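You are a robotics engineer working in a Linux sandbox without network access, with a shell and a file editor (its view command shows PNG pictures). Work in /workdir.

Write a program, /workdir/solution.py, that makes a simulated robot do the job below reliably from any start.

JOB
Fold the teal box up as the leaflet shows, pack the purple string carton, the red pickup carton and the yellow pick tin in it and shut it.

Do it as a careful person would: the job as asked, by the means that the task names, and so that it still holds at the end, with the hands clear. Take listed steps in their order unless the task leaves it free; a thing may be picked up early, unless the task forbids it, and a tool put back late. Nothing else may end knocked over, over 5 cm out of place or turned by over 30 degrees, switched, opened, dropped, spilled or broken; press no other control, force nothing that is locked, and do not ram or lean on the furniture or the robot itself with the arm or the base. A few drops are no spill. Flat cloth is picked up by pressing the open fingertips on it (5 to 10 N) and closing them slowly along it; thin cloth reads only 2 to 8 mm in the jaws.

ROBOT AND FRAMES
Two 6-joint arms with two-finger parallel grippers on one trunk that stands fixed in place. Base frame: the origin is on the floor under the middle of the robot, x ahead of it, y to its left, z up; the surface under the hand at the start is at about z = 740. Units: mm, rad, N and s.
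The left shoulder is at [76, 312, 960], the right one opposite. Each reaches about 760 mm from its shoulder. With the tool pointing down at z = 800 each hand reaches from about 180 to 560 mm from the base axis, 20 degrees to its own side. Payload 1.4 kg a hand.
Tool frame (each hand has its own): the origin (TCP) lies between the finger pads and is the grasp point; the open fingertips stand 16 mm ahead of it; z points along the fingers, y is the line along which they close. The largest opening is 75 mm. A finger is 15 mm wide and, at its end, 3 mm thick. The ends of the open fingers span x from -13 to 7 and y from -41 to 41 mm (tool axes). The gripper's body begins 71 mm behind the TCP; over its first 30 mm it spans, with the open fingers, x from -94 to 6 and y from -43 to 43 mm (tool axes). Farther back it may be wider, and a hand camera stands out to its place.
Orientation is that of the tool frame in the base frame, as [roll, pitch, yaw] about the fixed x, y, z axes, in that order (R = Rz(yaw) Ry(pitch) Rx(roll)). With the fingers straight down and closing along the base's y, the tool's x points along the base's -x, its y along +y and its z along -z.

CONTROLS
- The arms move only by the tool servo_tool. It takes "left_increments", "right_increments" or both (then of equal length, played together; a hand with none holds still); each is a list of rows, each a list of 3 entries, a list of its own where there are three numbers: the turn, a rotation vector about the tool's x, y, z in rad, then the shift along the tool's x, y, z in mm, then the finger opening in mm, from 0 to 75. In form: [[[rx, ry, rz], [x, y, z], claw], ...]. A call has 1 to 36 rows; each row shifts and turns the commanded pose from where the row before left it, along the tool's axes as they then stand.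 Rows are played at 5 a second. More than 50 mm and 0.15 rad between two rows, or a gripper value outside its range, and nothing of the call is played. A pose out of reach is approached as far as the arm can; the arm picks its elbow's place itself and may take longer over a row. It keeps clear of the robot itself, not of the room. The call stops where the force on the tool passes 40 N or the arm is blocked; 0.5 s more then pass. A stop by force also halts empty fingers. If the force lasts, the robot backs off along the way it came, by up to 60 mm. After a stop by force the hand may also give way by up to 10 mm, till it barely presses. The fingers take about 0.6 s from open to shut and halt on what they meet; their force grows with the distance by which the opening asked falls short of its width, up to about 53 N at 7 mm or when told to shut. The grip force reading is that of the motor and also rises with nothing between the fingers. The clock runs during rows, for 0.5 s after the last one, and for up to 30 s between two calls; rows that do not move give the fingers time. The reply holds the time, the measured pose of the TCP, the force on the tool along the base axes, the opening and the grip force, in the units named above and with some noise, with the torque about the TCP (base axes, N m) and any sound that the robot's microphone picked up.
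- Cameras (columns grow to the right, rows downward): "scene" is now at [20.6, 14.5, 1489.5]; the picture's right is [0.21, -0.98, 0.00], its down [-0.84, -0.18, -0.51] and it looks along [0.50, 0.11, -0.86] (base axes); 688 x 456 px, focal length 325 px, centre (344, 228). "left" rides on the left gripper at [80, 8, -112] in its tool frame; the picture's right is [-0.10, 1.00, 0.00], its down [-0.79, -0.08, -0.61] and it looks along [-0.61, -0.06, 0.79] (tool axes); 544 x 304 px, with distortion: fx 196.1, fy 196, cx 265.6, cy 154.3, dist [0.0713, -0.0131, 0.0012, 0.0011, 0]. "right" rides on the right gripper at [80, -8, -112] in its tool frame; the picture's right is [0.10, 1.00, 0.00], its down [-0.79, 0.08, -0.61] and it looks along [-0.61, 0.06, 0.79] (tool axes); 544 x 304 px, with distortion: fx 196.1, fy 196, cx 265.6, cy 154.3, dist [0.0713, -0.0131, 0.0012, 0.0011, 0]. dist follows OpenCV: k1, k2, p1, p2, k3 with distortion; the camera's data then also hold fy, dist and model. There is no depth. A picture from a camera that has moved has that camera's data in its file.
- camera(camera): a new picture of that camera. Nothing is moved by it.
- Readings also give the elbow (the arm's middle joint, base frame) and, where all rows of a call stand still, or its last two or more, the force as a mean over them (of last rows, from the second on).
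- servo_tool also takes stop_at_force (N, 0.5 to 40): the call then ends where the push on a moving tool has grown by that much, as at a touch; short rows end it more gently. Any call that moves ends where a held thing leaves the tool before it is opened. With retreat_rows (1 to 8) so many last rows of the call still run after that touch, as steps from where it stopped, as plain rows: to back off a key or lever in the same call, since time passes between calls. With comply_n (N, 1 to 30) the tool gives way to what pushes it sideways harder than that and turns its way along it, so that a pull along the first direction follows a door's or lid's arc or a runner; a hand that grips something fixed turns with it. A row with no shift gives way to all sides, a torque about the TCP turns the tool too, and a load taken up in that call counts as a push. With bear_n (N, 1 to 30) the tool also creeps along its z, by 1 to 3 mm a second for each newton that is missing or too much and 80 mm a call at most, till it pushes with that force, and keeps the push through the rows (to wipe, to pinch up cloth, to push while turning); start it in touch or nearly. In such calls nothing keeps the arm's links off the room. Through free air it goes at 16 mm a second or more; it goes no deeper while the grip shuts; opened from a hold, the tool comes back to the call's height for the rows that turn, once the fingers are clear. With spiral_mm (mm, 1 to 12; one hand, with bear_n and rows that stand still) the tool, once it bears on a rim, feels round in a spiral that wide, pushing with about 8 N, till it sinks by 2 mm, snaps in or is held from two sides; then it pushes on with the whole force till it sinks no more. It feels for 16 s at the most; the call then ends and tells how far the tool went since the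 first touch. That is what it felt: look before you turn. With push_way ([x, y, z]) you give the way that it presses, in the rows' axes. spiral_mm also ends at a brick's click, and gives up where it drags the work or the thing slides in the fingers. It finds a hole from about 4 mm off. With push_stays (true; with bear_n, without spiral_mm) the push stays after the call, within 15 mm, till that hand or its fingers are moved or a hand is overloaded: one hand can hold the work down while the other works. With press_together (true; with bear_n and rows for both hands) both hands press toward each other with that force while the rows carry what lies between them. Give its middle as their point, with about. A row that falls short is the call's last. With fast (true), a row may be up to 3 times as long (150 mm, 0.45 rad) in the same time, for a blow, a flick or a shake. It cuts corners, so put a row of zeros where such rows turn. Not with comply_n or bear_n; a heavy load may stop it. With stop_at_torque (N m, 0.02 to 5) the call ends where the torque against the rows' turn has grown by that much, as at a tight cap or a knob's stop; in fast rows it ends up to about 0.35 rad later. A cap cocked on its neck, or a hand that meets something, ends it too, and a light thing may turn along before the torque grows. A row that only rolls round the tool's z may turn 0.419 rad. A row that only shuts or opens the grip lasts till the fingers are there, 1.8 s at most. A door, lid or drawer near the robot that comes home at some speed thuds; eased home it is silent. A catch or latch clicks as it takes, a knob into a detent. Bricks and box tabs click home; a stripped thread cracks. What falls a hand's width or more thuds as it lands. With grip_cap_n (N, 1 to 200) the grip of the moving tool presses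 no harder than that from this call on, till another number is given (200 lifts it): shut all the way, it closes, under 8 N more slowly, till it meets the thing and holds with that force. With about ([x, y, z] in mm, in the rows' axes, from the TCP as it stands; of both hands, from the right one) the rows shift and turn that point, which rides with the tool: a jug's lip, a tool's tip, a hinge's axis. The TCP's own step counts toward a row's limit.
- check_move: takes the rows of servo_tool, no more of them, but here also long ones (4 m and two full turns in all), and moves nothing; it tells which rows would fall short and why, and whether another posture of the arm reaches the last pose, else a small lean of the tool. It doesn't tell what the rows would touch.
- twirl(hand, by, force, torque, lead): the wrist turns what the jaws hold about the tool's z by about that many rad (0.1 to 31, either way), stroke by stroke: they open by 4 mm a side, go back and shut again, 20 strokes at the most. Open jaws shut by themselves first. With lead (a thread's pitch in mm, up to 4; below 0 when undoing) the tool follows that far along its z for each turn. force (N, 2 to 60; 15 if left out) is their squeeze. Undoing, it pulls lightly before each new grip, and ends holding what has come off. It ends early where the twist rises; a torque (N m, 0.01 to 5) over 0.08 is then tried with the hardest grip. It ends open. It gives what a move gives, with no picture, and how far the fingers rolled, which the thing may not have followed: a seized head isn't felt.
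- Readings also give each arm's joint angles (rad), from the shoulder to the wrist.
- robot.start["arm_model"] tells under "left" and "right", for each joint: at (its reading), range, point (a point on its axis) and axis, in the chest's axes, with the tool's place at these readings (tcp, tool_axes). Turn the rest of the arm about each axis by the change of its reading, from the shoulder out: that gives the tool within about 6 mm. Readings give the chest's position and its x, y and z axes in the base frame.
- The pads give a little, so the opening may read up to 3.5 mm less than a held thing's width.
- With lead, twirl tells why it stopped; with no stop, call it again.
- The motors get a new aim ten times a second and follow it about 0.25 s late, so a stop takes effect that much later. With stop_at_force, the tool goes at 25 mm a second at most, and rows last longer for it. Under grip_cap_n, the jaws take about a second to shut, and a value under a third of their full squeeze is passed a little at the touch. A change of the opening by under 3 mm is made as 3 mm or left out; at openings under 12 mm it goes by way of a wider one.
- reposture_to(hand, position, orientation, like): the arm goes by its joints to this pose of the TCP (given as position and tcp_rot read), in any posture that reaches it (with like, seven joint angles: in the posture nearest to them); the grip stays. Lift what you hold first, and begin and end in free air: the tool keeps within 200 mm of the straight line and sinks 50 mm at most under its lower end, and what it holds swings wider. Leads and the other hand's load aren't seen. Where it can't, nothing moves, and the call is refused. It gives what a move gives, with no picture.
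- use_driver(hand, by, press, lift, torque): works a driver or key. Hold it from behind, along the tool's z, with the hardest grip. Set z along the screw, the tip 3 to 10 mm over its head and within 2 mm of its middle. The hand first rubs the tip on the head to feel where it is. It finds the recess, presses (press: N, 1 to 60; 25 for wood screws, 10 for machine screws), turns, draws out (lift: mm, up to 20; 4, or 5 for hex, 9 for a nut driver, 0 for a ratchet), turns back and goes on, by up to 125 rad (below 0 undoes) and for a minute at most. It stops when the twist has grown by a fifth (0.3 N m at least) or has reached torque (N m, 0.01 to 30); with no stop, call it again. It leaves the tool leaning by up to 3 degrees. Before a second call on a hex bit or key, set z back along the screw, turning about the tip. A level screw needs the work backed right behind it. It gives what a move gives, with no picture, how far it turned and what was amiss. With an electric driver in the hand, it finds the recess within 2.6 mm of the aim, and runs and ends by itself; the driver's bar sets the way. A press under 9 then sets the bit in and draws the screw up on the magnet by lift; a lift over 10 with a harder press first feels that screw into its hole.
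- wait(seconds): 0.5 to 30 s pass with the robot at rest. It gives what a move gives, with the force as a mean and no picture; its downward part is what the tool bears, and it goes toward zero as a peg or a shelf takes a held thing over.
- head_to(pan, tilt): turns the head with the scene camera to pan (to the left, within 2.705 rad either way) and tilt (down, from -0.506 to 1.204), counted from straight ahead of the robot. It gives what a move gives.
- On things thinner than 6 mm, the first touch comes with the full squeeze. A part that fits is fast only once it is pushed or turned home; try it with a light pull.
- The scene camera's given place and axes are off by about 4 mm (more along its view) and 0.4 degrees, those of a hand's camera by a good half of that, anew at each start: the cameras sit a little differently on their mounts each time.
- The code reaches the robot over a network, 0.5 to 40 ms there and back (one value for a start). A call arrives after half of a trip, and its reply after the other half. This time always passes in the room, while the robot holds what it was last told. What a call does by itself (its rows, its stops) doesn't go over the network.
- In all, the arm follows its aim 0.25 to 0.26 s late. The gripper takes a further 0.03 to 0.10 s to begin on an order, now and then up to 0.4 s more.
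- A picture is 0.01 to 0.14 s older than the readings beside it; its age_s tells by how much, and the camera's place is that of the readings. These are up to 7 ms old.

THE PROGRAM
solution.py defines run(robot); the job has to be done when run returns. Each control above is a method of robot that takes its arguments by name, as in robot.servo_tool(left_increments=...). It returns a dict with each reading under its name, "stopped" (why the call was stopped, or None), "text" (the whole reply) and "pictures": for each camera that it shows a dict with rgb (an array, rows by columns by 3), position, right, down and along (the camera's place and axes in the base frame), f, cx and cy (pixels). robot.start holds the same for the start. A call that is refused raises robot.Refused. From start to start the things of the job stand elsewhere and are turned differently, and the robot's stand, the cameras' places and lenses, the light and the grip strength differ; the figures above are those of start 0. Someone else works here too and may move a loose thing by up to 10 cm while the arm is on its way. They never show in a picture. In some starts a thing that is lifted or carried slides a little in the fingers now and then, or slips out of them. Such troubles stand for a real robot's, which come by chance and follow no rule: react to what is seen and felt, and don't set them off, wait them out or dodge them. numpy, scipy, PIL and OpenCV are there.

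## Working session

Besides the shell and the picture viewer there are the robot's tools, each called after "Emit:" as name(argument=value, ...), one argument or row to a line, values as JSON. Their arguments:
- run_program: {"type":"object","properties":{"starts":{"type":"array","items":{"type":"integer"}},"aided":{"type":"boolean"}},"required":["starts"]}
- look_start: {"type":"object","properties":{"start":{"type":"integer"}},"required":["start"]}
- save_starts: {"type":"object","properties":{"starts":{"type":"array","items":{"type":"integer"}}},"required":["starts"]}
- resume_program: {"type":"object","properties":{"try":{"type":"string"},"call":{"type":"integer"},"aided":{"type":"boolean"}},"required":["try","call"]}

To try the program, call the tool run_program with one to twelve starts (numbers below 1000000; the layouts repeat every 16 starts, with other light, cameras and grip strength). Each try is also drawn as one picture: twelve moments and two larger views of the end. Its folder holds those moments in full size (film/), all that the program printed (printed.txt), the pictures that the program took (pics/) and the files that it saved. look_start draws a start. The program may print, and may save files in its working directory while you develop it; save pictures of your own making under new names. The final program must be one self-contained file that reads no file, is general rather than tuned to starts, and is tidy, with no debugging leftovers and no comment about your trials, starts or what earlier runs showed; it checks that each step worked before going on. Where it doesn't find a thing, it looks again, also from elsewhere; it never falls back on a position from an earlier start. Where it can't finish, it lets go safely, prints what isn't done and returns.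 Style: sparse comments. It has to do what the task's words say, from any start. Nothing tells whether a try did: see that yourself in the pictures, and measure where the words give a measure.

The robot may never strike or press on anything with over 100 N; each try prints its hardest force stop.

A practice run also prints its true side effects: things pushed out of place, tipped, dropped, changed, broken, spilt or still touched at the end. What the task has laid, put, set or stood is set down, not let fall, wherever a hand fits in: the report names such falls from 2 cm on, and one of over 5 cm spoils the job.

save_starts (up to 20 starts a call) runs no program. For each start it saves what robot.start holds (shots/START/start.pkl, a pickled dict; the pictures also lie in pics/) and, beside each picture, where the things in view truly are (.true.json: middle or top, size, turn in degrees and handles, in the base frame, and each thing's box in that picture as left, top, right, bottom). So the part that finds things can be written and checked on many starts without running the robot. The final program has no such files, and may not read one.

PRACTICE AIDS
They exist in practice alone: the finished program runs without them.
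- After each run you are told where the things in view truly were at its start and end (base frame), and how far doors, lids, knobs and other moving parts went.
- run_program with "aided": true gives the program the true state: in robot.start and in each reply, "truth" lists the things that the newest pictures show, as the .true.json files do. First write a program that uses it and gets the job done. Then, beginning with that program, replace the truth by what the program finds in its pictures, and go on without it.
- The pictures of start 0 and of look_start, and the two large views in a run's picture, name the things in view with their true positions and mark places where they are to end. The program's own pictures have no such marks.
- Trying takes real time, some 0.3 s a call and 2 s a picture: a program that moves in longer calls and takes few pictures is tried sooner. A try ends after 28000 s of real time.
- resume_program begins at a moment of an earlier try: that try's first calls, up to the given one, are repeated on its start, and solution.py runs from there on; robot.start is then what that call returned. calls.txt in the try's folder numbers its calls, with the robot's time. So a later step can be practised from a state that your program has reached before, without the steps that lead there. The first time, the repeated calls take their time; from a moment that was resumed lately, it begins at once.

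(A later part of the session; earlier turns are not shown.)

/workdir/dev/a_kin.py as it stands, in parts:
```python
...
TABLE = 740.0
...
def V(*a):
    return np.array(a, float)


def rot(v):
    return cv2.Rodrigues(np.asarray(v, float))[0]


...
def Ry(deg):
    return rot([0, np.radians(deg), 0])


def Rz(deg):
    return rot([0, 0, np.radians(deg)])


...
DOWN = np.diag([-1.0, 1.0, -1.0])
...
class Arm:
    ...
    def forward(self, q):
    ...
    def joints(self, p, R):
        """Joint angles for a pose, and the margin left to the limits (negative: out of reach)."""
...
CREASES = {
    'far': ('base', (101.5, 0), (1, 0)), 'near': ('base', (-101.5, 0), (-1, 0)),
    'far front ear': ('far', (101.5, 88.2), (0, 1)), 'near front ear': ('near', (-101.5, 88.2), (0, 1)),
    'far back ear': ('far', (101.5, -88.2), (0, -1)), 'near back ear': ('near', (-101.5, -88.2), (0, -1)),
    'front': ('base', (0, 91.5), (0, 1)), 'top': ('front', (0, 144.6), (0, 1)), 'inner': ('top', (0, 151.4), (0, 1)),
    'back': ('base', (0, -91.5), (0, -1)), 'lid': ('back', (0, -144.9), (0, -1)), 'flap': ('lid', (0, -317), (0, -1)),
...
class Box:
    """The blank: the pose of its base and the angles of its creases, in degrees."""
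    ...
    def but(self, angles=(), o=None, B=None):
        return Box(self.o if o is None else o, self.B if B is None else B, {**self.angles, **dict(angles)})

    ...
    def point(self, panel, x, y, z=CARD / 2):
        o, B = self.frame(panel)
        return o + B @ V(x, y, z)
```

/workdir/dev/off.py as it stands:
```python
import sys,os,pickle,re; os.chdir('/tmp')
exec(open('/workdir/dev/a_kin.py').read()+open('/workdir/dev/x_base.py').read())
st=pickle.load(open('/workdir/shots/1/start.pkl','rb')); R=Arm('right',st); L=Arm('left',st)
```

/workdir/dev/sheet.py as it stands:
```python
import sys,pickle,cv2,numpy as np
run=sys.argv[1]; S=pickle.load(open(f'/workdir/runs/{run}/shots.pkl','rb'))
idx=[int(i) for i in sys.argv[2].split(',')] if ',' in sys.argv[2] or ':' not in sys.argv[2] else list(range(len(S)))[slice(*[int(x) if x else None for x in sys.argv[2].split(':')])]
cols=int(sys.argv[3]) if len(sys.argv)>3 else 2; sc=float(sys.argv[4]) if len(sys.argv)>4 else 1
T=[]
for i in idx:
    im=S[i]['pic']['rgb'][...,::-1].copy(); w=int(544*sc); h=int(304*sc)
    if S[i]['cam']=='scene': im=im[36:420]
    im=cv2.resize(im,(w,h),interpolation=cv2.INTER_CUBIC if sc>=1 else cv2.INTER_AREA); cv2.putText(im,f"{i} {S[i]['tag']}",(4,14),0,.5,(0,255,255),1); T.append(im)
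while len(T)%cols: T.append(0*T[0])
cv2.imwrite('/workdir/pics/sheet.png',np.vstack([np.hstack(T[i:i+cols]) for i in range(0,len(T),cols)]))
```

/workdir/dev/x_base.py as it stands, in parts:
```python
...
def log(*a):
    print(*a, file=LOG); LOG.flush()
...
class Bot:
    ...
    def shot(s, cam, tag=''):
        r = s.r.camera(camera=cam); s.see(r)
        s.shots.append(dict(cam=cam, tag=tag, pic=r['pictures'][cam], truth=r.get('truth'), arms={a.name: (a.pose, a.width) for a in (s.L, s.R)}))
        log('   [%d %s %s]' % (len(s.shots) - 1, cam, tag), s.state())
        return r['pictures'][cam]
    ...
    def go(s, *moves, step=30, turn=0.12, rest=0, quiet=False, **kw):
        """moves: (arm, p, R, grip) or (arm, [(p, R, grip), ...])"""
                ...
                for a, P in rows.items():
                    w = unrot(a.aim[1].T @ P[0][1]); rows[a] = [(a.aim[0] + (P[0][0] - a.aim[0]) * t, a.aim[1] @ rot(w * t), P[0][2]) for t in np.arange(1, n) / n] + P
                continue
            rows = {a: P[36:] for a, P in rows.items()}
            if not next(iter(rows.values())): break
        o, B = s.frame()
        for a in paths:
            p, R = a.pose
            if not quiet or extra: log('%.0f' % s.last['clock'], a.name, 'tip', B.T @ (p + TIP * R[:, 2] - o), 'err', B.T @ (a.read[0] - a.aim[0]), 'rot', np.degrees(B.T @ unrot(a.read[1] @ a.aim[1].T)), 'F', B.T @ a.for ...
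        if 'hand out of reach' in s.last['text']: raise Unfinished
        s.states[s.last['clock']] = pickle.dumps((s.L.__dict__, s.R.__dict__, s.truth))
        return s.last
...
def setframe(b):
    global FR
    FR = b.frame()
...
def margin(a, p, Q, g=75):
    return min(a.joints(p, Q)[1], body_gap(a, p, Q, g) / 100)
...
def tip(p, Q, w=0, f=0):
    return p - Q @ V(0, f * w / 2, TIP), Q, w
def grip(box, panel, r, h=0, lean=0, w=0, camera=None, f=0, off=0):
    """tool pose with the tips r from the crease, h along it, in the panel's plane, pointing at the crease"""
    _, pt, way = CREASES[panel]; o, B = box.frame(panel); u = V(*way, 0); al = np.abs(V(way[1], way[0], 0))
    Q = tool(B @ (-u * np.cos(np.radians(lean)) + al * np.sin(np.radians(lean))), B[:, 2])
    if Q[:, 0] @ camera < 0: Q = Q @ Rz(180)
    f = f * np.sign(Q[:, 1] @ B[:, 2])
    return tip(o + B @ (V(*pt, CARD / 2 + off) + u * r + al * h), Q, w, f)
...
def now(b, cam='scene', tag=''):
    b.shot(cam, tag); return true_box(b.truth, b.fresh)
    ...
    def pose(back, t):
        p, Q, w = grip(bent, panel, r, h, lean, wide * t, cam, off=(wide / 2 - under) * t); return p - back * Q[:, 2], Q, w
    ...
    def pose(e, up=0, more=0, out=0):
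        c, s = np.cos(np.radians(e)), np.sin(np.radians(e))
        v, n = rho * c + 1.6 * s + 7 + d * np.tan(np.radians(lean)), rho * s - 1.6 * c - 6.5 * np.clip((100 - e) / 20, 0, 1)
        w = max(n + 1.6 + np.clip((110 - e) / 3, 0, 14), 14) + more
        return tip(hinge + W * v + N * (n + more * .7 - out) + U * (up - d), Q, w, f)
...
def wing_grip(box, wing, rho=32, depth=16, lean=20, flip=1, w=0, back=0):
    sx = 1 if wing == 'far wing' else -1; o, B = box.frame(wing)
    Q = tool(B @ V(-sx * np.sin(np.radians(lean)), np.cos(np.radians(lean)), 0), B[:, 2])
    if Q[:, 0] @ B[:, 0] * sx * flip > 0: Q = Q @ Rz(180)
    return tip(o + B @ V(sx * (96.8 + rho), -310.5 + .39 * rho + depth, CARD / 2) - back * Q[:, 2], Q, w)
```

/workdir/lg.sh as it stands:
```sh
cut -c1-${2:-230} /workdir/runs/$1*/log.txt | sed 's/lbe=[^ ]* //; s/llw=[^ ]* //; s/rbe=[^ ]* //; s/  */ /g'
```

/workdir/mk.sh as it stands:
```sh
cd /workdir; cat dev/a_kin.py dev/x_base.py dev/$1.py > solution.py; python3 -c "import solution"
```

```bash
cd /workdir; cat > /tmp/t1.py <<'EOF'
exec(open('/workdir/dev/off.py').read())
import itertools
base = dict.fromkeys(CREASES, 0.)
for wing in ('far wing','near wing'):
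  for xc, yc in ((340,-180),(390,-180),(390,-130)):
    for th in (-50,-35,-20,0):
        res=[]
        for flip,lean,l0,(b1,l1) in itertools.product((1,-1),(-15,0,15,30,50),(30,45),((50,15),(50,45),(70,45),(85,45),(85,70))):
            m=9
            for e in (0,155,40,80,120):
                t=e/155
                m=min(m,margin(R,*wing_grip(Box(V(xc,yc,740),Rz(th),{**base,'back':50+(b1-50)*t,'lid':l0+(l1-l0)*t,wing:e}),wing,lean=lean,flip=flip)))
                if m<-.05: break
            res.append((round(m,2),flip,lean,l0,b1,l1))
        res.sort(reverse=True); print(wing[:4],xc,yc,th,[tuple(float(x) for x in r) for r in res[:4] if r[0]>-.05])
EOF
python3 /tmp/t1.py | sed 's/\.0\b//g'
```

```text
far  340 -180 -50 [(0.34, 1, 0, 30, 50, 45), (0.31, 1, 0, 45, 50, 45), (0.26, 1, 15, 30, 50, 15), (0.26, 1, -15, 45, 50, 45)]
far  340 -180 -35 [(0.15, 1, 0, 45, 50, 45), (0.15, 1, 0, 30, 50, 45), (0.09, 1, 15, 30, 50, 45), (0.05, 1, 0, 45, 70, 45)]
far  340 -180 -20 [(0.11, 1, 0, 45, 70, 45), (0.11, 1, 0, 30, 70, 45)]
far  340 -180 0 [(0.02, 1, 0, 45, 85, 45), (0.02, 1, 0, 30, 85, 45)]
far  390 -180 -50 [(0.33, 1, 0, 30, 50, 45), (0.24, 1, -15, 45, 50, 45), (0.24, 1, -15, 30, 50, 45), (0.23, 1, 0, 45, 50, 45)]
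far  390 -180 -35 [(0.12, 1, 0, 45, 50, 45), (0.12, 1, 0, 30, 50, 45), (-0.02, 1, -15, 45, 50, 45), (-0.02, 1, -15, 30, 50, 45)]
far  390 -180 -20 [(0.02, 1, 0, 30, 70, 45)]
far  390 -180 0 []
far  390 -130 -50 [(0.31, 1, 0, 30, 50, 45), (0.27, 1, 0, 30, 50, 15), (0.27, 1, -15, 45, 50, 45), (0.27, 1, -15, 30, 50, 45)]
far  390 -130 -35 [(0.27, 1, 0, 30, 50, 45), (0.14, 1, 0, 45, 50, 45), (0.13, 1, -15, 45, 50, 45), (0.13, 1, -15, 30, 50, 45)]
far  390 -130 -20 [(-0.01, 1, 0, 45, 50, 45), (-0.01, 1, 0, 30, 50, 45)]
far  390 -130 0 []
near 340 -180 -50 [(0.32, 1, 0, 30, 50, 45), (0.31, 1, -15, 45, 50, 45), (0.3, 1, 0, 45, 50, 45), (0.2, 1, 15, 30, 50, 45)]
near 340 -180 -35 [(0.23, 1, 0, 45, 50, 45), (0.18, 1, 30, 45, 50, 15), (0.17, 1, -15, 45, 70, 45), (0.16, 1, 15, 45, 50, 45)]
near 340 -180 -20 [(0.07, 1, 0, 45, 70, 45), (0.07, 1, 0, 45, 50, 45), (0.07, 1, 0, 45, 50, 15), (-0.01, 1, 15, 45, 50, 45)]
near 340 -180 0 [(0.22, -1, -15, 45, 50, 15), (0.18, -1, -15, 30, 50, 15), (0.1, -1, 0, 45, 50, 15), (0.1, -1, 0, 30, 50, 15)]
near 390 -180 -50 [(0.43, 1, -15, 30, 50, 45), (0.33, 1, 0, 30, 50, 45), (0.31, 1, 0, 45, 50, 45), (0.29, 1, -15, 45, 50, 45)]
near 390 -180 -35 [(0.3, 1, 15, 45, 50, 15), (0.28, 1, 0, 45, 50, 45), (0.19, 1, 30, 45, 50, 15), (0.19, 1, 0, 30, 50, 45)]
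near 390 -180 -20 [(0.09, 1, 15, 45, 50, 45), (0.09, 1, 15, 45, 50, 15), (0.08, 1, 30, 45, 50, 15)]
near 390 -180 0 [(0.06, -1, -15, 45, 50, 15), (0.06, -1, -15, 30, 50, 15), (-0.02, -1, 0, 45, 50, 15), (-0.02, -1, 0, 30, 50, 15)]
near 390 -130 -50 [(0.42, 1, -15, 30, 50, 45), (0.35, 1, 15, 30, 50, 15), (0.34, 1, -15, 45, 50, 45), (0.32, 1, 0, 45, 50, 15)]
near 390 -130 -35 [(0.33, 1, 0, 30, 50, 45), (0.31, 1, 0, 45, 50, 45), (0.28, 1, 15, 45, 50, 15), (0.28, 1, 15, 30, 50, 15)]
near 390 -130 -20 [(0.29, 1, 15, 45, 50, 15), (0.15, 1, 15, 30, 50, 15), (0.13, 1, 30, 45, 50, 15), (0.11, 1, 15, 30, 50, 45)]
near 390 -130 0 []
```

```bash
cd /workdir; cat > /tmp/t1.py <<'EOF'
exec(open('/workdir/dev/off.py').read())
import itertools
base = dict.fromkeys(CREASES, 0.)
def wrist(a,P): return a.forward(a.joints(P[0],P[1])[0])[2][4]
for xc, yc in ((390,-180),(420,-180),(390,-130),(420,-130),(450,-130)):
    for th in (-65,-55,-45):
        bx=Box(V(xc,yc,740),Rz(th),base)
        PL=tip(bx.point('base',-25,88,18),bx.B@Ry(-21)@DOWN,8)
        out=[]
        for wing in ('far wing','near wing'):
          for l0 in (5,18):
            res=[]
            for lean,l1 in itertools.product((-15,0,15),(10,25,40)):
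                m=9;d=999
                for e in (0,155,40,80,120):
                    t=e/155; P=wing_grip(bx.but({'back':50,'lid':l0+(l1-l0)*min(1,3*t),wing:e}),wing,lean=lean)
                    m=min(m,margin(R,*P)); d=min(d,np.linalg.norm(wrist(R,P)-wrist(L,PL)))
                P=wing_grip(bx.but({'back':50,'lid':l0}),wing,lean=lean,back=40,w=60); m=min(m,margin(R,*P))
                res.append((round(m,2),lean,l1,int(d)))
            res.sort(reverse=True); out.append('%s%d %s'%(wing[0],l0,res[0]))
        print(xc,yc,th,'L %.2f'%margin(L,*PL),' '.join(out).replace('np.float64',''), 'tailx %.0f'%min(bx.but({'back':50,'lid':18}).point('near wing',-142,y)[0] for y in (-198,-293)))
EOF
python3 /tmp/t1.py | sed 's/\.0\b//g'
```

```text
390 -180 -65 L 0.02 f5 ((0.33), 15, 25, 261) f18 ((0.48), 0, 25, 304) n5 ((0.1), 15, 40, 177) n18 ((0.45), 0, 25, 285) tailx 166
390 -180 -55 L 0.20 f5 ((0.35), 0, 40, 241) f18 ((0.35), 0, 40, 241) n5 ((-0.02), 0, 40, 216) n18 ((0.36), 0, 40, 216) tailx 160
390 -180 -45 L 0.36 f5 ((0.26), 0, 40, 241) f18 ((0.26), 0, 40, 241) n5 ((-0.23), 15, 40, 177) n18 ((0.13), 15, 40, 177) tailx 161
420 -180 -65 L -0.20 f5 ((0.4), 0, 25, 307) f18 ((0.52), 0, 25, 307) n5 ((0.26), 15, 25, 240) n18 ((0.51), 0, 25, 278) tailx 196
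420 -180 -55 L -0.01 f5 ((0.31), 0, 25, 305) f18 ((0.31), 0, 25, 305) n5 ((0.09), 15, 40, 177) n18 ((0.43), 0, 25, 284) tailx 190
420 -180 -45 L 0.15 f5 ((0.25), 0, 40, 241) f18 ((0.25), 0, 40, 241) n5 ((-0.27), 15, 40, 177) n18 ((0.2), 15, 25, 247) tailx 191
390 -130 -65 L 0.36 f5 ((0.23), 15, 25, 261) f18 ((0.51), 0, 25, 304) n5 ((0.37), 15, 10, 313) n18 ((0.51), 0, 25, 285) tailx 166
390 -130 -55 L 0.54 f5 ((0.4), 0, 25, 304) f18 ((0.51), 0, 25, 304) n5 ((0.19), -15, 40, 252) n18 ((0.48), 0, 25, 285) tailx 160
390 -130 -45 L 0.71 f5 ((0.31), 0, 40, 241) f18 ((0.31), 0, 40, 241) n5 ((0.02), 15, 40, 177) n18 ((0.39), 0, 40, 216) tailx 161
420 -130 -65 L 0.13 f5 ((0.48), 15, 10, 324) f18 ((0.6), -15, 25, 343) n5 ((0.38), 0, 25, 285) n18 ((0.59), -15, 25, 319) tailx 196
420 -130 -55 L 0.32 f5 ((0.52), 0, 25, 304) f18 ((0.52), 0, 25, 304) n5 ((0.32), 15, 25, 247) n18 ((0.53), 0, 25, 285) tailx 190
420 -130 -45 L 0.49 f5 ((0.25), 0, 40, 241) f18 ((0.25), 0, 40, 241) n5 ((0.22), 15, 25, 247) n18 ((0.46), 0, 25, 285) tailx 191
450 -130 -65 L -0.11 f5 ((0.55), 0, 25, 305) f18 ((0.6), 0, 25, 305) n5 ((0.52), 0, 25, 280) n18 ((0.67), -15, 25, 314) tailx 226
450 -130 -55 L 0.08 f5 ((0.5), 0, 25, 304) f18 ((0.5), 0, 25, 304) n5 ((0.47), 15, 10, 313) n18 ((0.59), 0, 25, 285) tailx 220
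450 -130 -45 L 0.26 f5 ((0.24), 0, 25, 304) f18 ((0.24), 0, 25, 304) n5 ((0.28), 15, 25, 247) n18 ((0.52), 0, 25, 285) tailx 221
```

```bash
cd /workdir; cat > /tmp/t1.py <<'EOF'
exec(open('/workdir/dev/off.py').read())
import itertools
base = dict.fromkeys(CREASES, 0.)
def pitched(bx, a):
    h=bx.point('base',0,-91.5); Q=rot(bx.B[:,0]*np.radians(a)); return bx.but({'back':a},h+Q@(bx.o-h),Q@bx.B)
for xc,yc in ((384,-219),(384,-150),(430,-150)):
  bx=Box(V(xc,yc,740),Rz(0),base)
  for lean in (0,15,30):
    for flip in (0,180):
        print(xc,yc,lean,flip,' '.join('%5.2f'%margin(R,*tip(m.point('base',0,88,22),m.B@Ry(-lean)@Rz(flip)@DOWN,8)) for m in [pitched(bx,a) for a in (0,20,40,60,80,90,100,110,125)]))
print('flap')
for xc,yc,th in ((390,-150,0),(420,-140,0),(420,-140,-15),(390,-140,-15),(390,-140,15)):
  bx=Box(V(xc,yc,740),Rz(th),base)
  for lean in (0,15,30):
    for cam in (-1,1):
        print(xc,yc,th,lean,cam,' '.join('%5.2f'%margin(R,*grip(bx.but({'back':b,'lid':l,'flap':f}),'flap',27,h=0,lean=lean,camera=V(cam,0,0))) for b,l,f in ((50,0,0),(50,20,0),(40,10,50),(30,5,100),(20,0,130),(10,0,150),(20,0,150),(30,0,150))))
EOF
python3 /tmp/t1.py
```

```text
384 -219 0 0  0.79  0.79  0.64  0.22 -0.54 -0.90 -1.22 -1.60 -1.45
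384 -219 0 180 -0.54 -0.76 -1.07 -0.48 -0.34 -0.59 -0.81 -1.01 -1.31
384 -219 15 0  0.82  0.92  0.86  0.47 -0.20 -0.72 -1.08 -1.35 -1.46
384 -219 15 180 -0.47 -0.61 -0.83 -0.87 -0.06 -0.44 -0.71 -0.91 -1.19
384 -219 30 0  0.59  0.61  0.61  0.48  0.12 -0.56 -1.09 -1.33 -1.60
384 -219 30 180 -0.44 -0.49 -0.56 -0.73 -0.56 -0.29 -0.70 -0.91 -1.15
384 -150 0 0  0.70  0.82  0.81  0.49 -0.28 -0.76 -1.08 -1.31 -1.54
384 -150 0 180 -0.38 -0.54 -0.79 -0.89 -0.13 -0.47 -0.70 -0.88 -1.13
384 -150 15 0  0.82  0.92  0.90  0.50  0.15 -0.59 -1.07 -1.29 -1.53
384 -150 15 180 -0.31 -0.40 -0.52 -0.75 -0.45 -0.32 -0.67 -0.86 -1.09
384 -150 30 0  0.59  0.61  0.61  0.55  0.18 -0.08 -1.44 -1.44 -1.55
384 -150 30 180 -0.27 -0.30 -0.31 -0.31 -0.21 -0.41 -1.05 -1.03 -1.14
430 -150 0 0  0.55  0.69  0.70  0.46 -0.41 -0.98 -1.39 -1.46 -1.33
430 -150 0 180 -0.45 -0.61 -0.83 -0.92 -0.20 -0.61 -0.88 -1.09 -1.36
430 -150 15 0  0.96  1.10  0.93  0.51  0.14 -0.76 -1.34 -1.55 -1.39
430 -150 15 180 -0.40 -0.48 -0.57 -0.73 -0.73 -0.45 -0.91 -1.10 -1.31
430 -150 30 0  1.05  0.94  0.80  0.63  0.22  0.05 -1.30 -1.46 -1.41
430 -150 30 180 -0.37 -0.38 -0.37 -0.32 -0.10 -0.24 -1.58 -1.39 -1.41
flap
390 -150 0 0 -1 -0.20  0.02  0.29  0.57  0.49  0.33  0.19 -0.59
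390 -150 0 0 1 -0.29 -0.71 -0.88 -0.99 -0.89 -0.76 -0.27 -0.26
390 -150 0 15 -1  0.15  0.35  0.62  0.76  0.50  0.34  0.16 -0.19
390 -150 0 15 1 -0.36 -0.76 -0.80 -0.87 -0.75 -0.61 -0.51 -0.57
390 -150 0 30 -1  0.53  0.69  0.95  0.64  0.49  0.40  0.13 -0.39
390 -150 0 30 1 -0.50 -0.85 -0.73 -0.56 -0.31 -0.22 -0.45 -0.82
420 -140 0 0 -1 -0.27 -0.03  0.23  0.48  0.50  0.33  0.17 -0.75
420 -140 0 0 1 -0.37 -0.77 -0.93 -0.95 -0.85 -0.70 -0.23 -0.38
420 -140 0 15 -1  0.16  0.35  0.59  0.76  0.50  0.33  0.15 -0.08
420 -140 0 15 1 -0.46 -0.84 -0.86 -0.91 -0.80 -0.67 -0.59 -0.42
420 -140 0 30 -1  0.59  0.72  0.95  0.77  0.60  0.48  0.27 -0.26
420 -140 0 30 1 -0.64 -0.94 -0.79 -0.60 -0.36 -0.14 -0.24 -0.64
420 -140 -15 0 -1  0.12  0.18  0.28  0.30  0.34  0.25 -0.19 -0.63
420 -140 -15 0 1 -0.53 -1.05 -0.93 -0.52 -0.32 -0.11  0.02 -0.33
420 -140 -15 15 -1  0.46  0.50  0.58  0.67  0.48  0.33  0.23 -0.46
420 -140 -15 15 1 -0.67 -1.00 -0.96 -0.70 -0.59 -0.42  0.01 -0.16
420 -140 -15 30 -1  0.73  0.81  0.88  0.67  0.42  0.28  0.12 -0.29
420 -140 -15 30 1 -0.91 -0.87 -1.01 -1.00 -1.05 -0.96 -0.97  0.02
390 -140 -15 0 -1  0.13  0.20  0.31  0.35  0.41  0.34 -0.09 -0.50
390 -140 -15 0 1 -0.45 -1.01 -0.94 -0.50 -0.29 -0.09  0.10 -0.22
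390 -140 -15 15 -1  0.42  0.48  0.58  0.69  0.45  0.34  0.25 -0.35
390 -140 -15 15 1 -0.55 -1.04 -0.97 -0.66 -0.54 -0.35  0.07 -0.06
390 -140 -15 30 -1  0.71  0.69  0.61  0.59  0.12  0.11  0.12 -0.19
390 -140 -15 30 1 -0.74 -0.91 -1.02 -0.95 -1.04 -1.07 -0.68  0.11
390 -140 15 0 -1 -0.60 -0.26  0.22  0.73  0.50  0.33  0.15 -0.01
390 -140 15 0 1 -0.36 -0.52 -0.67 -0.81 -0.76 -0.67 -0.61 -0.26
390 -140 15 15 -1 -0.25  0.18  0.59  0.85  0.62  0.48  0.33 -0.12
390 -140 15 15 1 -0.23 -0.55 -0.58 -0.52 -0.33 -0.14  0.05 -0.45
390 -140 15 30 -1  0.24  0.56  0.94  0.74  0.60  0.27  0.02 -0.30
390 -140 15 30 1 -0.34 -0.62 -0.51 -0.30 -0.08 -0.14 -0.36 -0.62
```

```bash
cd /workdir; sed -i 's/e\[:70\] if "left the tool" in e else e\[:200\] for e in extra/e[:70] + e[250:] if "left the tool" in e else e[:200] for e in extra/' dev/x_base.py
cat >> dev/x_base.py <<'EOF'
def pitched(bx, a):
    h = bx.point('base', 0, -91.5); Q = rot(bx.B[:, 0] * np.radians(a)); return bx.but({'back': a}, h + Q @ (bx.o - h), Q @ bx.B)
def wall_grip(m, X, z=22, lean=21, w=0, up=0):
    return tip(m.point('base', X, 88.2, z) + V(0, 0, up), m.B @ Ry(-lean) @ DOWN, w)
def placed(m, x, y, th):
    return m.but(o=V(x, y, TABLE), B=Rz(th))
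def heading(m):
    return np.degrees(np.arctan2(m.B[1, 0], m.B[0, 0]))
def slide(m, x, y, th, n=6):
    return [placed(m, *(V(*m.o[:2], heading(m)) * (1 - t) + V(x, y, th) * t)) for t in np.arange(1, n + 1) / n]
PARK = {'left': (V(280, 400, 950), DOWN, 0), 'right': (V(280, -400, 950), DOWN, 0)}
def up(a, d, w=None):
    p, Q = a.goal; return p + V(0, 0, d), Q, a.grip if w is None else w
EOF
cat > dev/e21.py <<'EOF'
RESUME = '058_start1'
def main(b, robot):
    setframe(b); L, R = b.L, b.R
    log(b.last['text'][:300]); log(list(b.last))
    p, Q = L.pose
    b.go((L, [(p + V(0, 0, 2), Q, 34), (p + V(0, 0, 90), Q, 34)]), (R, [(*R.pose, 0), (R.pose[0] + V(0, 0, 100), R.pose[1], 0)]), rest=1)
    b.go((L, [PARK['left']]), (R, [PARK['right']]), quiet=True)
    box = now(b); setframe(b)
    b.go((R, [wall_grip(box, 10, w=45, up=100), wall_grip(box, 10, w=45, up=50)]), rest=1); b.shot('right')
    b.go((R, [wall_grip(box, 10, w=45), wall_grip(box, 10, z=21)]), rest=4); b.shot('right')
    path = slide(box, 425, -150, -15); m = path[-1]
    b.go((R, [wall_grip(x, 10, up=-2) for x in path]), rest=1); b.shot('scene')
    P = [wall_grip(pitched(m, a), 10, up=-8) for a in (10, 20, 35, 50, 65, 80, 90, 98)]; log([round(margin(R, *x), 2) for x in P])
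    b.go((R, P), rest=2); b.shot('scene', 'pitched'); robot.wait(seconds=3)
    b.go((R, P[::-1][1:] + [wall_grip(m, 10, up=-2)]), rest=1); b.shot('scene', 'down')
    path = slide(m, 420, -140, -57); m = path[-1]; P = [wall_grip(x, 10, up=-2) for x in path]; log([round(margin(R, *x), 2) for x in P])
    b.go((R, P), rest=2); b.go((R, [wall_grip(m, 10, w=40), wall_grip(m, 10, w=40, up=90)]), rest=1)
    b.go((R, [(V(380, -200, 1020), DOWN, 40), (V(380, -420, 1020), DOWN, 40)]), rest=1)
    box = now(b); setframe(b)
    b.go((L, [wall_grip(box, -25, w=45, up=130), wall_grip(box, -25, w=45, up=50), wall_grip(box, -25, z=18, w=45), wall_grip(box, -25, z=17)]), rest=4); b.shot('scene')
    b.go((L, [wall_grip(box, -25, z=17, up=-6)]), rest=1)
EOF
sh mk.sh e21; tail -3 runs/058_start1/calls.txt
```

```text
264 487.6 s camera
265 489.0 s servo_tool
266 489.0 s camera
```

Emit:
resume_program(
  try="058_start1",
  call=265,
  aided=true,
)

```text
start 1: the program ran to its end; ended at 503 s after 9 calls; force stops 0; side effects: order box front is still touched; order box inner is still touched; picture: runs/059_start1/film.png
truly, at the start (base frame, mm): teal box middle [424.0, -125.0, 741.0], turned -177.0 degrees; purple string carton middle [483.0, 184.0, 750.0], turned -95.0 degrees; teal box inside top [424.0, -127.0, 743.0], turned -177.0 degrees; red pickup carton middle [396.0, 186.0, 753.0], turned -102.0 degrees; yellow pick tin middle [656.0, 148.0, 749.0], turned -2.0 degrees; teal box right side middle [296.0, -132.0, 741.0], turned to -0.0 degrees (shut 90.0, open 0.0); teal box right front ear middle [290.0, -14.0, 741.0], turned to -0.0 degrees (shut 90.0, open 0.0); teal box right back ear middle [302.0, -249.0, 741.0], turned to 0.0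 degrees (shut 90.0, open 0.0); teal box front wall middle [418.0, -7.0, 741.0], turned to -0.0 degrees (shut 90.0, open 0.0); teal box wall top middle [416.0, 23.0, 741.0], turned to -0.0 degrees (shut 90.0, open 0.0); teal box inner wall middle [415.0, 52.0, 741.0], turned to -0.0 degrees (shut 90.0, open 0.0); teal box back wall middle [430.0, -243.0, 741.0], turned to -0.0 degrees (shut 90.0, open 0.0); caddy middle [500.0, 440.0, 756.0], turned -90.0 degrees; teal box right lid wing middle [318.0, -366.0, 741.0], turned to 0.0 degrees (shut 90.0, open 0.0); teal box left side middle [552.0, -118.0, 741.0], turned to 0.0 degrees (shut 90.0, open 0.0); teal box left front ear middle [546.0, -1.0, 741.0], turned to -0.0 degrees (shut 90.0, open 0.0)
truly, at the end (base frame, mm): teal box middle [425.0, -153.0, 742.0], turned 165.0 degrees; purple string carton middle [483.0, 184.0, 750.0], turned -95.0 degrees; teal box inside top [425.0, -154.0, 743.0], turned 165.0 degrees; red pickup carton middle [396.0, 186.0, 753.0], turned -102.0 degrees; yellow pick tin middle [656.0, 148.0, 749.0], turned -2.0 degrees; teal box inner wall middle [447.0, -70.0, 770.0], turned to 103.4 degrees (shut 90.0, open 0.0); teal box front wall middle [448.0, -64.0, 768.0], turned to 89.7 degrees (shut 90.0, open 0.0); teal box wall top middle [447.0, -67.0, 795.0], turned to 76.9 degrees (shut 90.0, open 0.0); teal box left side middle [524.0, -179.0, 768.0], turned to 88.7 degrees (shut 90.0, open 0.0); teal box right side middle [326.0, -127.0, 768.0], turned to 88.7 degrees (shut 90.0, open 0.0); teal box left back ear middle [472.0, -261.0, 769.0], turned to 80.4 degrees (shut 90.0, open 0.0); teal box right back ear middle [331.0, -223.0, 769.0], turned to 82.6 degrees (shut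 90.0, open 0.0); teal box back wall middle [395.0, -267.0, 742.0], turned to 0.0 degrees (shut 90.0, open 0.0); caddy middle [500.0, 440.0, 756.0], turned -90.0 degrees; teal box lid middle [367.0, -376.0, 742.0], turned to 0.0 degrees (shut 90.0, open 0.0); box leaflet middle [772.0, -150.0, 873.0], turned -93.0 degrees
truly, parts that move: teal box right side turns from 90 (shut) to 0 (open) degrees: -0 at the start, -0 to 90 on the way, 88.7 at the end; teal box right front ear turns from 90 (shut) to 0 (open) degrees: -0 at the start, -0 to -0 on the way, -0 at the end; teal box right back ear turns from 90 (shut) to 0 (open) degrees: 0 at the start, 0 to 82.8 on the way, 82.6 at the end; teal box front wall turns from 90 (shut) to 0 (open) degrees: -0 at the start, -0 to 90 on the way, 89.7 at the end; teal box wall top turns from 90 (shut) to 0 (open) degrees: -0 at the start, -0 to 95.4 on the way, 76.9 at the end; teal box inner wall turns from 90 (shut) to 0 (open) degrees: -0 at the start, -0 to 107.3 on the way, 103.4 at the end; teal box back wall turns from 90 (shut) to 0 (open) degrees: -0 at the start, -2.4 to 0.1 on the way, 0 at the end; teal box right lid wing turns from 90 (shut) to 0 (open) degrees: 0 at the start, 0 to 0.1 on the way, 0.1 at the end
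```

```bash
cd /workdir; sh lg.sh 059; python3 dev/sheet.py 059_start1 0:8 3 0.7
```

```text
clock: 489.0
left_position: [367.8, -151.6, 772.7]
left_tcp_rot: [-3.077, 0.394, -3.098]
left_contact_force: [-2.4, 6.2, 1.7]
left_mean force: [-4.89, 9.48, 1.63]
left_torque: [0.0, -0.04, 0.05]
left_width: 16.7
left_finger_force: 1.6
left_joint angles: [1.0, 1.141, 0.0, 0.89, 0.845, 1.874, 0.99]
le
['stopped', 'text', 'clock', 'left_position', 'left_tcp_rot', 'left_contact_force', 'left_mean force', 'left_torque', 'left_width', 'left_finger_force', 'left_joint angles', 'left_elbow', 'right_position', 'right_tcp_rot', 'right_
491 left tip [-3.3 84.5 96.3] err [ 0.6 1.5 -2.5] rot [0.1 0. 0.3] F [-0.5 0.8 -1.4] w 33.5 
491 right tip [ 20. -39.4 97.4] err [-0.8 0.7 -5.8] rot [ 0.2 0. -0. ] F [ 4.5 -1. -1.4] w 0.0 
 [0 scene ] fw=90.0? iw=105.4? lfe=89.6? ls=88.6 rfe=89.6? rs=88.7 wt=76.3 box [384.0, -219.0, 741.0] -179.0 tilt 0
499 right tip [11.1 88.9 70.5] err [ 0.9 0.6 -1.4] rot [ 0.3 -0.7 0.3] F [-0.4 0. 0.3] w 45.0 
 [1 right ] fw=89.6 iw=102.7 lfe=89.6? ls=88.6 rfe=89.6? rs=88.7 wt=76.3 box [384.0, -219.0, 741.0] -179.0 tilt 0
501 right tip [10.1 88.5 18.1] err [-0. 0.3 -2.8] rot [ 0.1 -0.4 0.3] F [0.7 0.6 0.9] w 8.4 
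 [2 right ] fw=89.8 iw=103.5 lfe=89.6? ls=88.7 rfe=89.6? rs=88.7 wt=76.9 box [384.0, -220.0, 741.0] -179.0 tilt 0
503 right tip [ 76.2 151.4 18.8] err [-0.1 0.1 -1.2] rot [-0.1 -0.4 0.3] F [ 3.5 1.5 -0.9] w 8.4 
 [3 scene ] fw=89.7 iw=103.4 lfe=89.6? ls=88.7 rfe=89.6? rs=88.7 wt=76.9 box [425.0, -153.0, 742.0] 165.0 tilt 0
[np.float64(1.16), np.float64(1.14), np.float64(0.92), np.float64(0.75), np.float64(0.61), np.float64(0.3), np.float64(-0.11), np.float64(-1.14)]
!! unreachable right [ 393.9 -273.3 915.1] -0.07539483782981482 [-0.5 0.7 2.6 -1.6 0.2 1.5]
UNFINISHED 
```

```bash
cd /workdir; cat > /tmp/t1.py <<'EOF'
exec(open('/workdir/dev/off.py').read())
base = dict.fromkeys(CREASES, 0.)
for xc,yc in ((425,-150),(470,-150),(425,-200),(470,-200)):
 for th in (-15,-30,-45):
  bx=Box(V(xc,yc,740),Rz(th),base)
  for lean in (0,21,35):
        print(xc,yc,th,lean,' '.join('%5.2f'%margin(R,*wall_grip(pitched(bx,a),10,lean=lean,up=-8,w=8)) for a in (0,20,40,60,80,90,100,110,125)))
EOF
python3 /tmp/t1.py
```

```text
425 -150 -15 0  0.41  0.81  0.90  0.51  0.15 -0.65 -1.15 -1.33 -1.53
425 -150 -15 21  1.01  1.14  0.86  0.66  0.30 -0.11 -1.29 -1.60 -1.58
425 -150 -15 35  1.07  0.92  0.64  0.43  0.26 -0.28 -0.89 -1.30 -1.51
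425 -150 -30 0  0.36  0.90  1.00  0.63  0.21 -0.14 -1.34 -1.24 -1.27
425 -150 -30 21  0.86  1.07  0.77  0.44  0.23 -0.42 -1.16 -1.60 -1.39
425 -150 -30 35  0.99  1.01  0.62  0.28 -0.05 -0.67 -1.18 -1.51 -1.48
425 -150 -45 0  0.37  0.97  0.94  0.54  0.23 -0.46 -1.46 -1.25 -1.08
425 -150 -45 21  0.68  0.83  0.72  0.30 -0.07 -0.96 -1.53 -1.38 -1.19
425 -150 -45 35  0.74  0.75  0.65  0.22 -0.35 -1.43 -1.40 -1.29 -1.22
470 -150 -15 0  0.01  0.54  0.88  0.52  0.14 -0.83 -1.43 -1.59 -1.38
470 -150 -15 21  0.70  1.21  1.06  0.73  0.34  0.02 -0.93 -1.31 -1.40
470 -150 -15 35  1.09  1.11  0.82  0.61  0.34 -0.13 -0.64 -1.03 -1.28
470 -150 -30 0 -0.05  0.66  1.00  0.64  0.25 -0.01 -1.43 -1.53 -1.50
470 -150 -30 21  0.48  1.11  0.96  0.62  0.33 -0.24 -0.87 -1.31 -1.57
470 -150 -30 35  0.80  1.06  0.79  0.46  0.08 -0.42 -0.89 -1.23 -1.49
470 -150 -45 0 -0.06  0.79  1.02  0.72  0.40 -0.28 -1.09 -1.61 -1.34
470 -150 -45 21  0.30  0.87  0.87  0.47  0.06 -0.59 -1.16 -1.52 -1.44
470 -150 -45 35  0.47  0.81  0.79  0.38 -0.11 -0.82 -1.35 -1.60 -1.45
425 -200 -15 0  0.60  0.80  0.87  0.49 -0.04 -0.74 -1.13 -1.36 -1.55
425 -200 -15 21  1.11  1.05  0.85  0.62  0.18 -0.03 -1.49 -1.49 -1.60
425 -200 -15 35  1.09  0.81  0.60  0.46  0.38 -0.18 -1.00 -1.41 -1.52
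425 -200 -30 0  0.54  0.90  0.95  0.55  0.14 -0.47 -1.05 -1.17 -1.30
425 -200 -30 21  0.98  1.07  0.74  0.48  0.32 -0.30 -1.32 -1.48 -1.40
425 -200 -30 35  1.02  0.89  0.55  0.28  0.08 -0.51 -1.10 -1.49 -1.51
425 -200 -45 0  0.52  0.99  0.94  0.60  0.29 -0.34 -1.37 -1.10 -1.08
425 -200 -45 21  0.85  0.94  0.67  0.30  0.03 -0.73 -1.42 -1.39 -1.19
425 -200 -45 35  0.85  0.87  0.56  0.18 -0.29 -1.19 -1.60 -1.40 -1.25
470 -200 -15 0  0.19  0.64  0.78  0.49 -0.04 -0.94 -1.42 -1.52 -1.25
470 -200 -15 21  0.95  1.23  1.05  0.63  0.22  0.07 -1.26 -1.43 -1.38
470 -200 -15 35  1.13  1.01  0.79  0.64  0.45 -0.05 -0.69 -1.10 -1.28
470 -200 -30 0  0.11  0.74  0.95  0.57  0.16 -0.60 -1.40 -1.43 -1.52
470 -200 -30 21  0.72  1.20  0.93  0.66  0.46 -0.16 -0.94 -1.39 -1.57
470 -200 -30 35  1.03  1.08  0.74  0.46  0.16 -0.33 -0.83 -1.20 -1.46
470 -200 -45 0  0.08  0.87  1.07  0.73  0.36 -0.19 -1.30 -1.47 -1.32
470 -200 -45 21  0.51  0.97  0.86  0.47  0.15 -0.48 -1.08 -1.49 -1.46
470 -200 -45 35  0.75  0.91  0.74  0.35 -0.09 -0.73 -1.23 -1.51 -1.50
```

```bash
cd /workdir; tail -3 runs/059_start1/calls.txt; python3 - <<'EOF'
s=open('/workdir/dev/e21.py').read()
a=s.index("    log(b.last['text']"); c=s.index("    path = slide(box, 425")
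s=s[:a]+"    box = now(b); setframe(b)\n"+s[c:]
s=s.replace("058_start1","059_start1").replace("425, -150, -15","440, -160, -15").replace("80, 90, 98","76, 84")
open('/workdir/dev/e22.py','w').write(s)
EOF
sh mk.sh e22
```

```text
272 501.4 s camera
273 503.4 s servo_tool
274 503.4 s camera
```

Emit:
resume_program(
  try="059_start1",
  call=273,
  aided=true,
)

```text
start 1: the program ran to its end; ended at 522 s after 10 calls; force stops 0; side effects: none; picture: runs/060_start1/film.png
truly, at the start (base frame, mm): teal box middle [424.0, -125.0, 741.0], turned -177.0 degrees; purple string carton middle [483.0, 184.0, 750.0], turned -95.0 degrees; teal box inside top [424.0, -127.0, 743.0], turned -177.0 degrees; red pickup carton middle [396.0, 186.0, 753.0], turned -102.0 degrees; yellow pick tin middle [656.0, 148.0, 749.0], turned -2.0 degrees; teal box right side middle [296.0, -132.0, 741.0], turned to -0.0 degrees (shut 90.0, open 0.0); teal box right front ear middle [290.0, -14.0, 741.0], turned to -0.0 degrees (shut 90.0, open 0.0); teal box right back ear middle [302.0, -249.0, 741.0], turned to 0.0 degrees (shut 90.0, open 0.0); teal box front wall middle [418.0, -7.0, 741.0], turned to -0.0 degrees (shut 90.0, open 0.0); teal box wall top middle [416.0, 23.0, 741.0], turned to -0.0 degrees (shut 90.0, open 0.0); teal box inner wall middle [415.0, 52.0, 741.0], turned to -0.0 degrees (shut 90.0, open 0.0); teal box back wall middle [430.0, -243.0, 741.0], turned to -0.0 degrees (shut 90.0, open 0.0); caddy middle [500.0, 440.0, 756.0], turned -90.0 degrees; teal box right lid wing middle [318.0, -366.0, 741.0], turned to 0.0 degrees (shut 90.0, open 0.0); teal box left side middle [552.0, -118.0, 741.0], turned to 0.0 degrees (shut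 90.0, open 0.0); teal box left front ear middle [546.0, -1.0, 741.0], turned to -0.0 degrees (shut 90.0, open 0.0)
truly, at the end (base frame, mm): teal box middle [446.0, -158.0, 741.0], turned 137.0 degrees; purple string carton middle [483.0, 184.0, 750.0], turned -95.0 degrees; teal box inside top [445.0, -159.0, 743.0], turned 137.0 degrees; red pickup carton middle [396.0, 186.0, 753.0], turned -102.0 degrees; yellow pick tin middle [656.0, 148.0, 749.0], turned -2.0 degrees; teal box wall top middle [507.0, -93.0, 795.0], turned to 76.5 degrees (shut 90.0, open 0.0); teal box inner wall middle [504.0, -96.0, 770.0], turned to 102.5 degrees (shut 90.0, open 0.0); teal box front wall middle [509.0, -91.0, 768.0], turned to 89.6 degrees (shut 90.0, open 0.0); teal box right front ear middle [454.0, -44.0, 769.0], turned to 89.6 degrees (shut 90.0, open 0.0); teal box right side middle [372.0, -88.0, 768.0], turned to 88.7 degrees (shut 90.0, open 0.0); teal box left side middle [521.0, -228.0, 768.0], turned to 88.6 degrees (shut 90.0, open 0.0); teal box right back ear middle [330.0, -175.0, 769.0], turned to 83.2 degrees (shut 90.0, open 0.0); teal box left back ear middle [437.0, -275.0, 769.0], turned to 83.1 degrees (shut 90.0, open 0.0); teal box back wall middle [368.0, -241.0, 755.0], turned to 31.4 degrees (shut 90.0, open 0.0); box leaflet middle [772.0, -150.0, 873.0], turned -93.0 degrees; teal box lid middle [302.0, -312.0, 813.0], turned to -0.8 degrees (shut 90.0, open 0.0)
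truly, parts that move: teal box right side turns from 90 (shut) to 0 (open) degrees: -0 at the start, -0 to 88.8 on the way, 88.7 at the end; teal box right front ear turns from 90 (shut) to 0 (open) degrees: -0 at the start, -0 to 89.9 on the way, 89.6 at the end; teal box right back ear turns from 90 (shut) to 0 (open) degrees: 0 at the start, 0 to 89.1 on the way, 83.2 at the end; teal box front wall turns from 90 (shut) to 0 (open) degrees: -0 at the start, -0 to 90.4 on the way, 89.6 at the end; teal box wall top turns from 90 (shut) to 0 (open) degrees: -0 at the start, -0 to 77.3 on the way, 76.5 at the end; teal box inner wall turns from 90 (shut) to 0 (open) degrees: -0 at the start, -0 to 103.8 on the way, 102.5 at the end; teal box back wall turns from 90 (shut) to 0 (open) degrees: -0 at the start, -0 to 83.1 on the way, 31.4 at the end; teal box right lid wing turns from 90 (shut) to 0 (open) degrees: 0 at the start, 0 to 0.1 on the way, 0.1 at the end
```

```bash
cd /workdir; sh lg.sh 060; python3 dev/sheet.py 060_start1 0:6 3 0.7
```

```text
 [0 scene ] fw=89.7 iw=103.4 lfe=89.6 ls=88.7 rfe=89.6 rs=88.7 wt=76.9 box [425.0, -153.0, 742.0] 165.0 tilt 0
505 right tip [24.2 86.1 18.3] err [-2.3 0.8 -1.6] rot [ 0.1 -0.4 -0.1] F [-2.1 -2. -0.5] w 8.4 
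 [1 scene ] fw=89.9 iw=103.5 lfe=89.6 ls=88.7 rfe=89.6 rs=88.7 wt=76.9 box [437.0, -159.0, 742.0] 165.0 tilt 0
[np.float64(1.14), np.float64(1.19), np.float64(0.98), np.float64(0.81), np.float64(0.6), np.float64(0.36), np.float64(0.21)]
510 right tip [ 16.7 -92.6 183.6] err [3.7 0.8 9.1] rot [ 1. -1.1 0.9] F [0.1 0.1 6.2] w 8.7 ['heard: click, click']
 [2 scene pitched] bw=83.1 fw=90.4 iw=103.1 lfe=89.9 ls=88.7 rfe=89.9 rs=88.8 wt=77.3 box [419.0, -247.0, 832.0] 166.0 tilt 83
517 right tip [ 12.4 177.7 18.3] err [ 1.3 0.1 -1.6] rot [ 0.3 -0.7 0.2] F [-6.2 -6.2 1.6] w 8.4 
 [3 scene down] bw=30.4 fw=89.8 iw=103.8 lfe=89.6 ls=88.7 l=-0.9 rfe=89.6 rs=88.8 wt=76.5 box [442.0, -163.0, 742.0] 165.0 tilt 0
[np.float64(0.91), np.float64(0.82), np.float64(0.74), np.float64(0.67), np.float64(0.61), np.float64(0.56)]
521 right tip [50.6 80.5 24.3] err [10.1 4.9 4.8] rot [-0.9 -1.8 8. ] F [ 1.6 -3.8 0.7] w 9.9 
522 right tip [ 39.4 73.8 107.8] err [-0. -1.5 -4.2] rot [-0.5 -0.4 0.3] F [-8.9 -8.8 -2.3] w 39.7 
!! unreachable right [ 379.1 -423.3 1018.5] -0.009836055081016593 [-0.3 0.4 1.1 1.5 1.6 -0.3]
UNFINISHED 
```

View /workdir/pics/sheet.png

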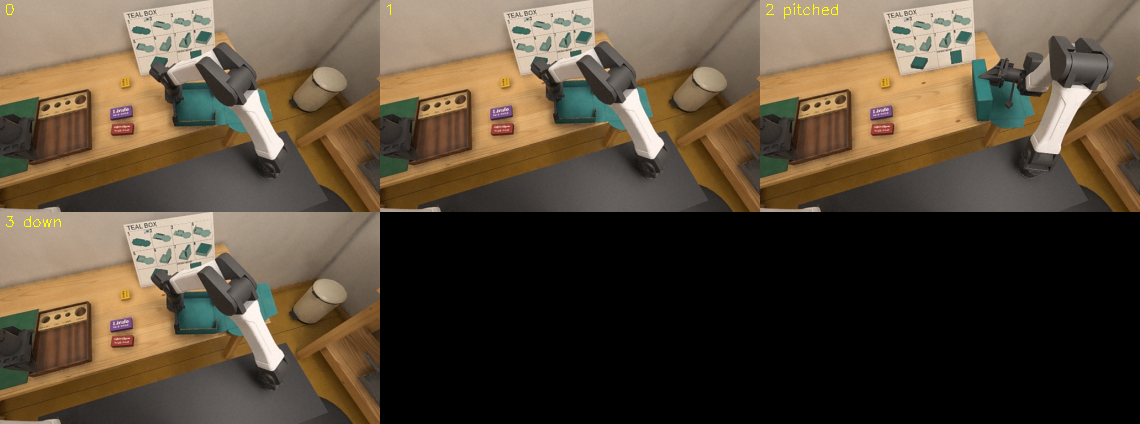

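```bash
cd /workdir
cat >> dev/x_base.py <<'EOF'
def tilted(bx, a):
    h = bx.point('base', 0, 93, 0); Q = rot(bx.B[:, 0] * np.radians(-a)); return bx.but(o=h + Q @ (bx.o - h), B=Q @ bx.B)
def wrist(a, P): return a.forward(a.joints(P[0], P[1])[0])[2][4]
EOF
cat > /tmp/t1.py <<'EOF'
exec(open('/workdir/dev/off.py').read())
base = dict.fromkeys(CREASES, 0.)
for xc,yc,th in ((390,-180,0),(390,-140,0),(420,-140,0),(390,-180,-15),(420,-180,-15),(420,-140,-15),(420,-180,-25)):
  bx=Box(V(xc,yc,740),Rz(th),base); PL=wall_grip(bx,-25)
  for lean in (15,30,45):
        M=[tilted(bx,15).but({'back':-4,'lid':-2,'flap':8})]+[bx.but({'back':b,'lid':l,'flap':f}) for b,l,f in ((25,0,5),(50,5,0),(75,8,0),(90,10,-10),(90,25,-10),(60,60,-10),(50,75,-10),(5,130,-10))]
        P=[grip(m,'flap',27,h=10,lean=lean,camera=V(-1,0,0)) for m in M]; p,Q,w=P[0]
        print(xc,yc,th,lean,'L %.2f %.2f'%(margin(L,*PL),margin(L,*wall_grip(tilted(bx,15),-25))),'app %.2f'%margin(R,p-50*Q[:,2],Q,75),' '.join('%5.2f/%d'%(margin(R,*x),np.linalg.norm(wrist(R,x)-wrist(L,PL))) for x in P), 'z %.0f'%(p[2]-740))
EOF
python3 /tmp/t1.py
```

```text
390 -180 0 15 L 0.52 0.52 app -0.88 -0.81/568 -0.60/566  0.12/464  0.34/336  0.34/280  0.25/223  0.29/203  0.28/180  0.35/110 z 99
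390 -180 0 30 L 0.52 0.52 app -0.80 -0.70/591 -0.04/563  0.50/455  0.68/326  0.67/269  0.60/209  0.64/190  0.64/165  0.74/89 z 98
390 -180 0 45 L 0.52 0.52 app -0.34  0.01/579  0.34/547  0.66/440  0.90/313  0.92/255  0.97/196  0.92/178  0.82/154  0.66/82 z 98
390 -140 0 15 L 0.52 0.52 app -0.85 -0.78/593 -0.25/572  0.24/464  0.36/336  0.32/280  0.18/223  0.20/203  0.18/180  0.22/110 z 99
390 -140 0 30 L 0.52 0.52 app -0.61 -0.29/596  0.19/563  0.63/455  0.69/326  0.66/269  0.53/209  0.56/190  0.54/165  0.60/89 z 98
390 -140 0 45 L 0.52 0.52 app -0.08  0.21/579  0.33/547  0.70/440  0.89/313  0.97/255  0.90/196  0.86/178  0.77/154  0.63/82 z 98
420 -140 0 15 L 0.81 0.82 app -0.83 -0.75/579 -0.40/572  0.22/464  0.33/336  0.29/280  0.14/223  0.16/203  0.14/180  0.18/110 z 99
420 -140 0 30 L 0.81 0.82 app -0.72 -0.34/596  0.21/563  0.65/455  0.70/326  0.66/269  0.53/209  0.56/190  0.55/165  0.61/89 z 98
420 -140 0 45 L 0.81 0.82 app 0.01  0.18/579  0.33/547  0.73/440  0.98/313  1.03/255  0.94/196  0.89/178  0.80/154  0.65/82 z 98
390 -180 -15 15 L 0.65 0.90 app -0.60 -0.35/605  0.02/572  0.36/464  0.39/336  0.33/280  0.14/223  0.14/203  0.11/180  0.12/110 z 99
390 -180 -15 30 L 0.65 0.90 app -0.27 -0.04/596  0.36/563  0.70/455  0.68/326  0.61/269  0.43/209  0.44/190  0.41/165  0.43/89 z 98
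390 -180 -15 45 L 0.65 0.90 app 0.05  0.22/579  0.22/547  0.70/440  0.80/313  0.91/255  0.75/196  0.77/178  0.70/154  0.59/82 z 98
420 -180 -15 15 L 0.47 0.85 app -0.69 -0.38/605  0.03/572  0.38/464  0.38/336  0.30/280  0.09/223  0.10/203  0.06/180  0.06/110 z 99
420 -180 -15 30 L 0.47 0.85 app -0.24  0.02/596  0.45/563  0.76/455  0.70/326  0.62/269  0.43/209  0.44/190  0.41/165  0.42/89 z 98
420 -180 -15 45 L 0.47 0.85 app 0.18  0.19/579  0.31/547  0.74/440  0.88/313  0.95/255  0.79/196  0.79/178  0.72/154  0.60/82 z 98
420 -140 -15 15 L 0.77 1.11 app -0.39 -0.16/605  0.21/572  0.49/464  0.39/336  0.28/280 -0.00/223  0.00/203 -0.07/180 -0.10/110 z 99
420 -140 -15 30 L 0.77 1.11 app -0.05  0.24/596  0.31/563  0.84/455  0.69/326  0.59/269  0.34/209  0.34/190  0.29/165  0.27/89 z 98
420 -140 -15 45 L 0.77 1.11 app 0.20  0.09/579  0.05/547  0.63/440  0.89/313  0.90/255  0.69/196  0.70/178  0.66/154  0.59/82 z 98
420 -180 -25 15 L 0.40 0.64 app -0.27 -0.07/605  0.27/572  0.51/464  0.40/336  0.29/280  0.00/223 -0.00/203 -0.07/180 -0.11/110 z 99
420 -180 -25 30 L 0.40 0.64 app -0.00  0.27/596  0.15/563  0.70/455  0.67/326  0.56/269  0.30/209  0.29/190  0.23/165  0.20/89 z 98
420 -180 -25 45 L 0.40 0.64 app 0.08 -0.08/579 -0.21/547  0.53/440  0.84/313  0.84/255  0.60/196  0.60/178  0.55/154  0.53/82 z 98
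```

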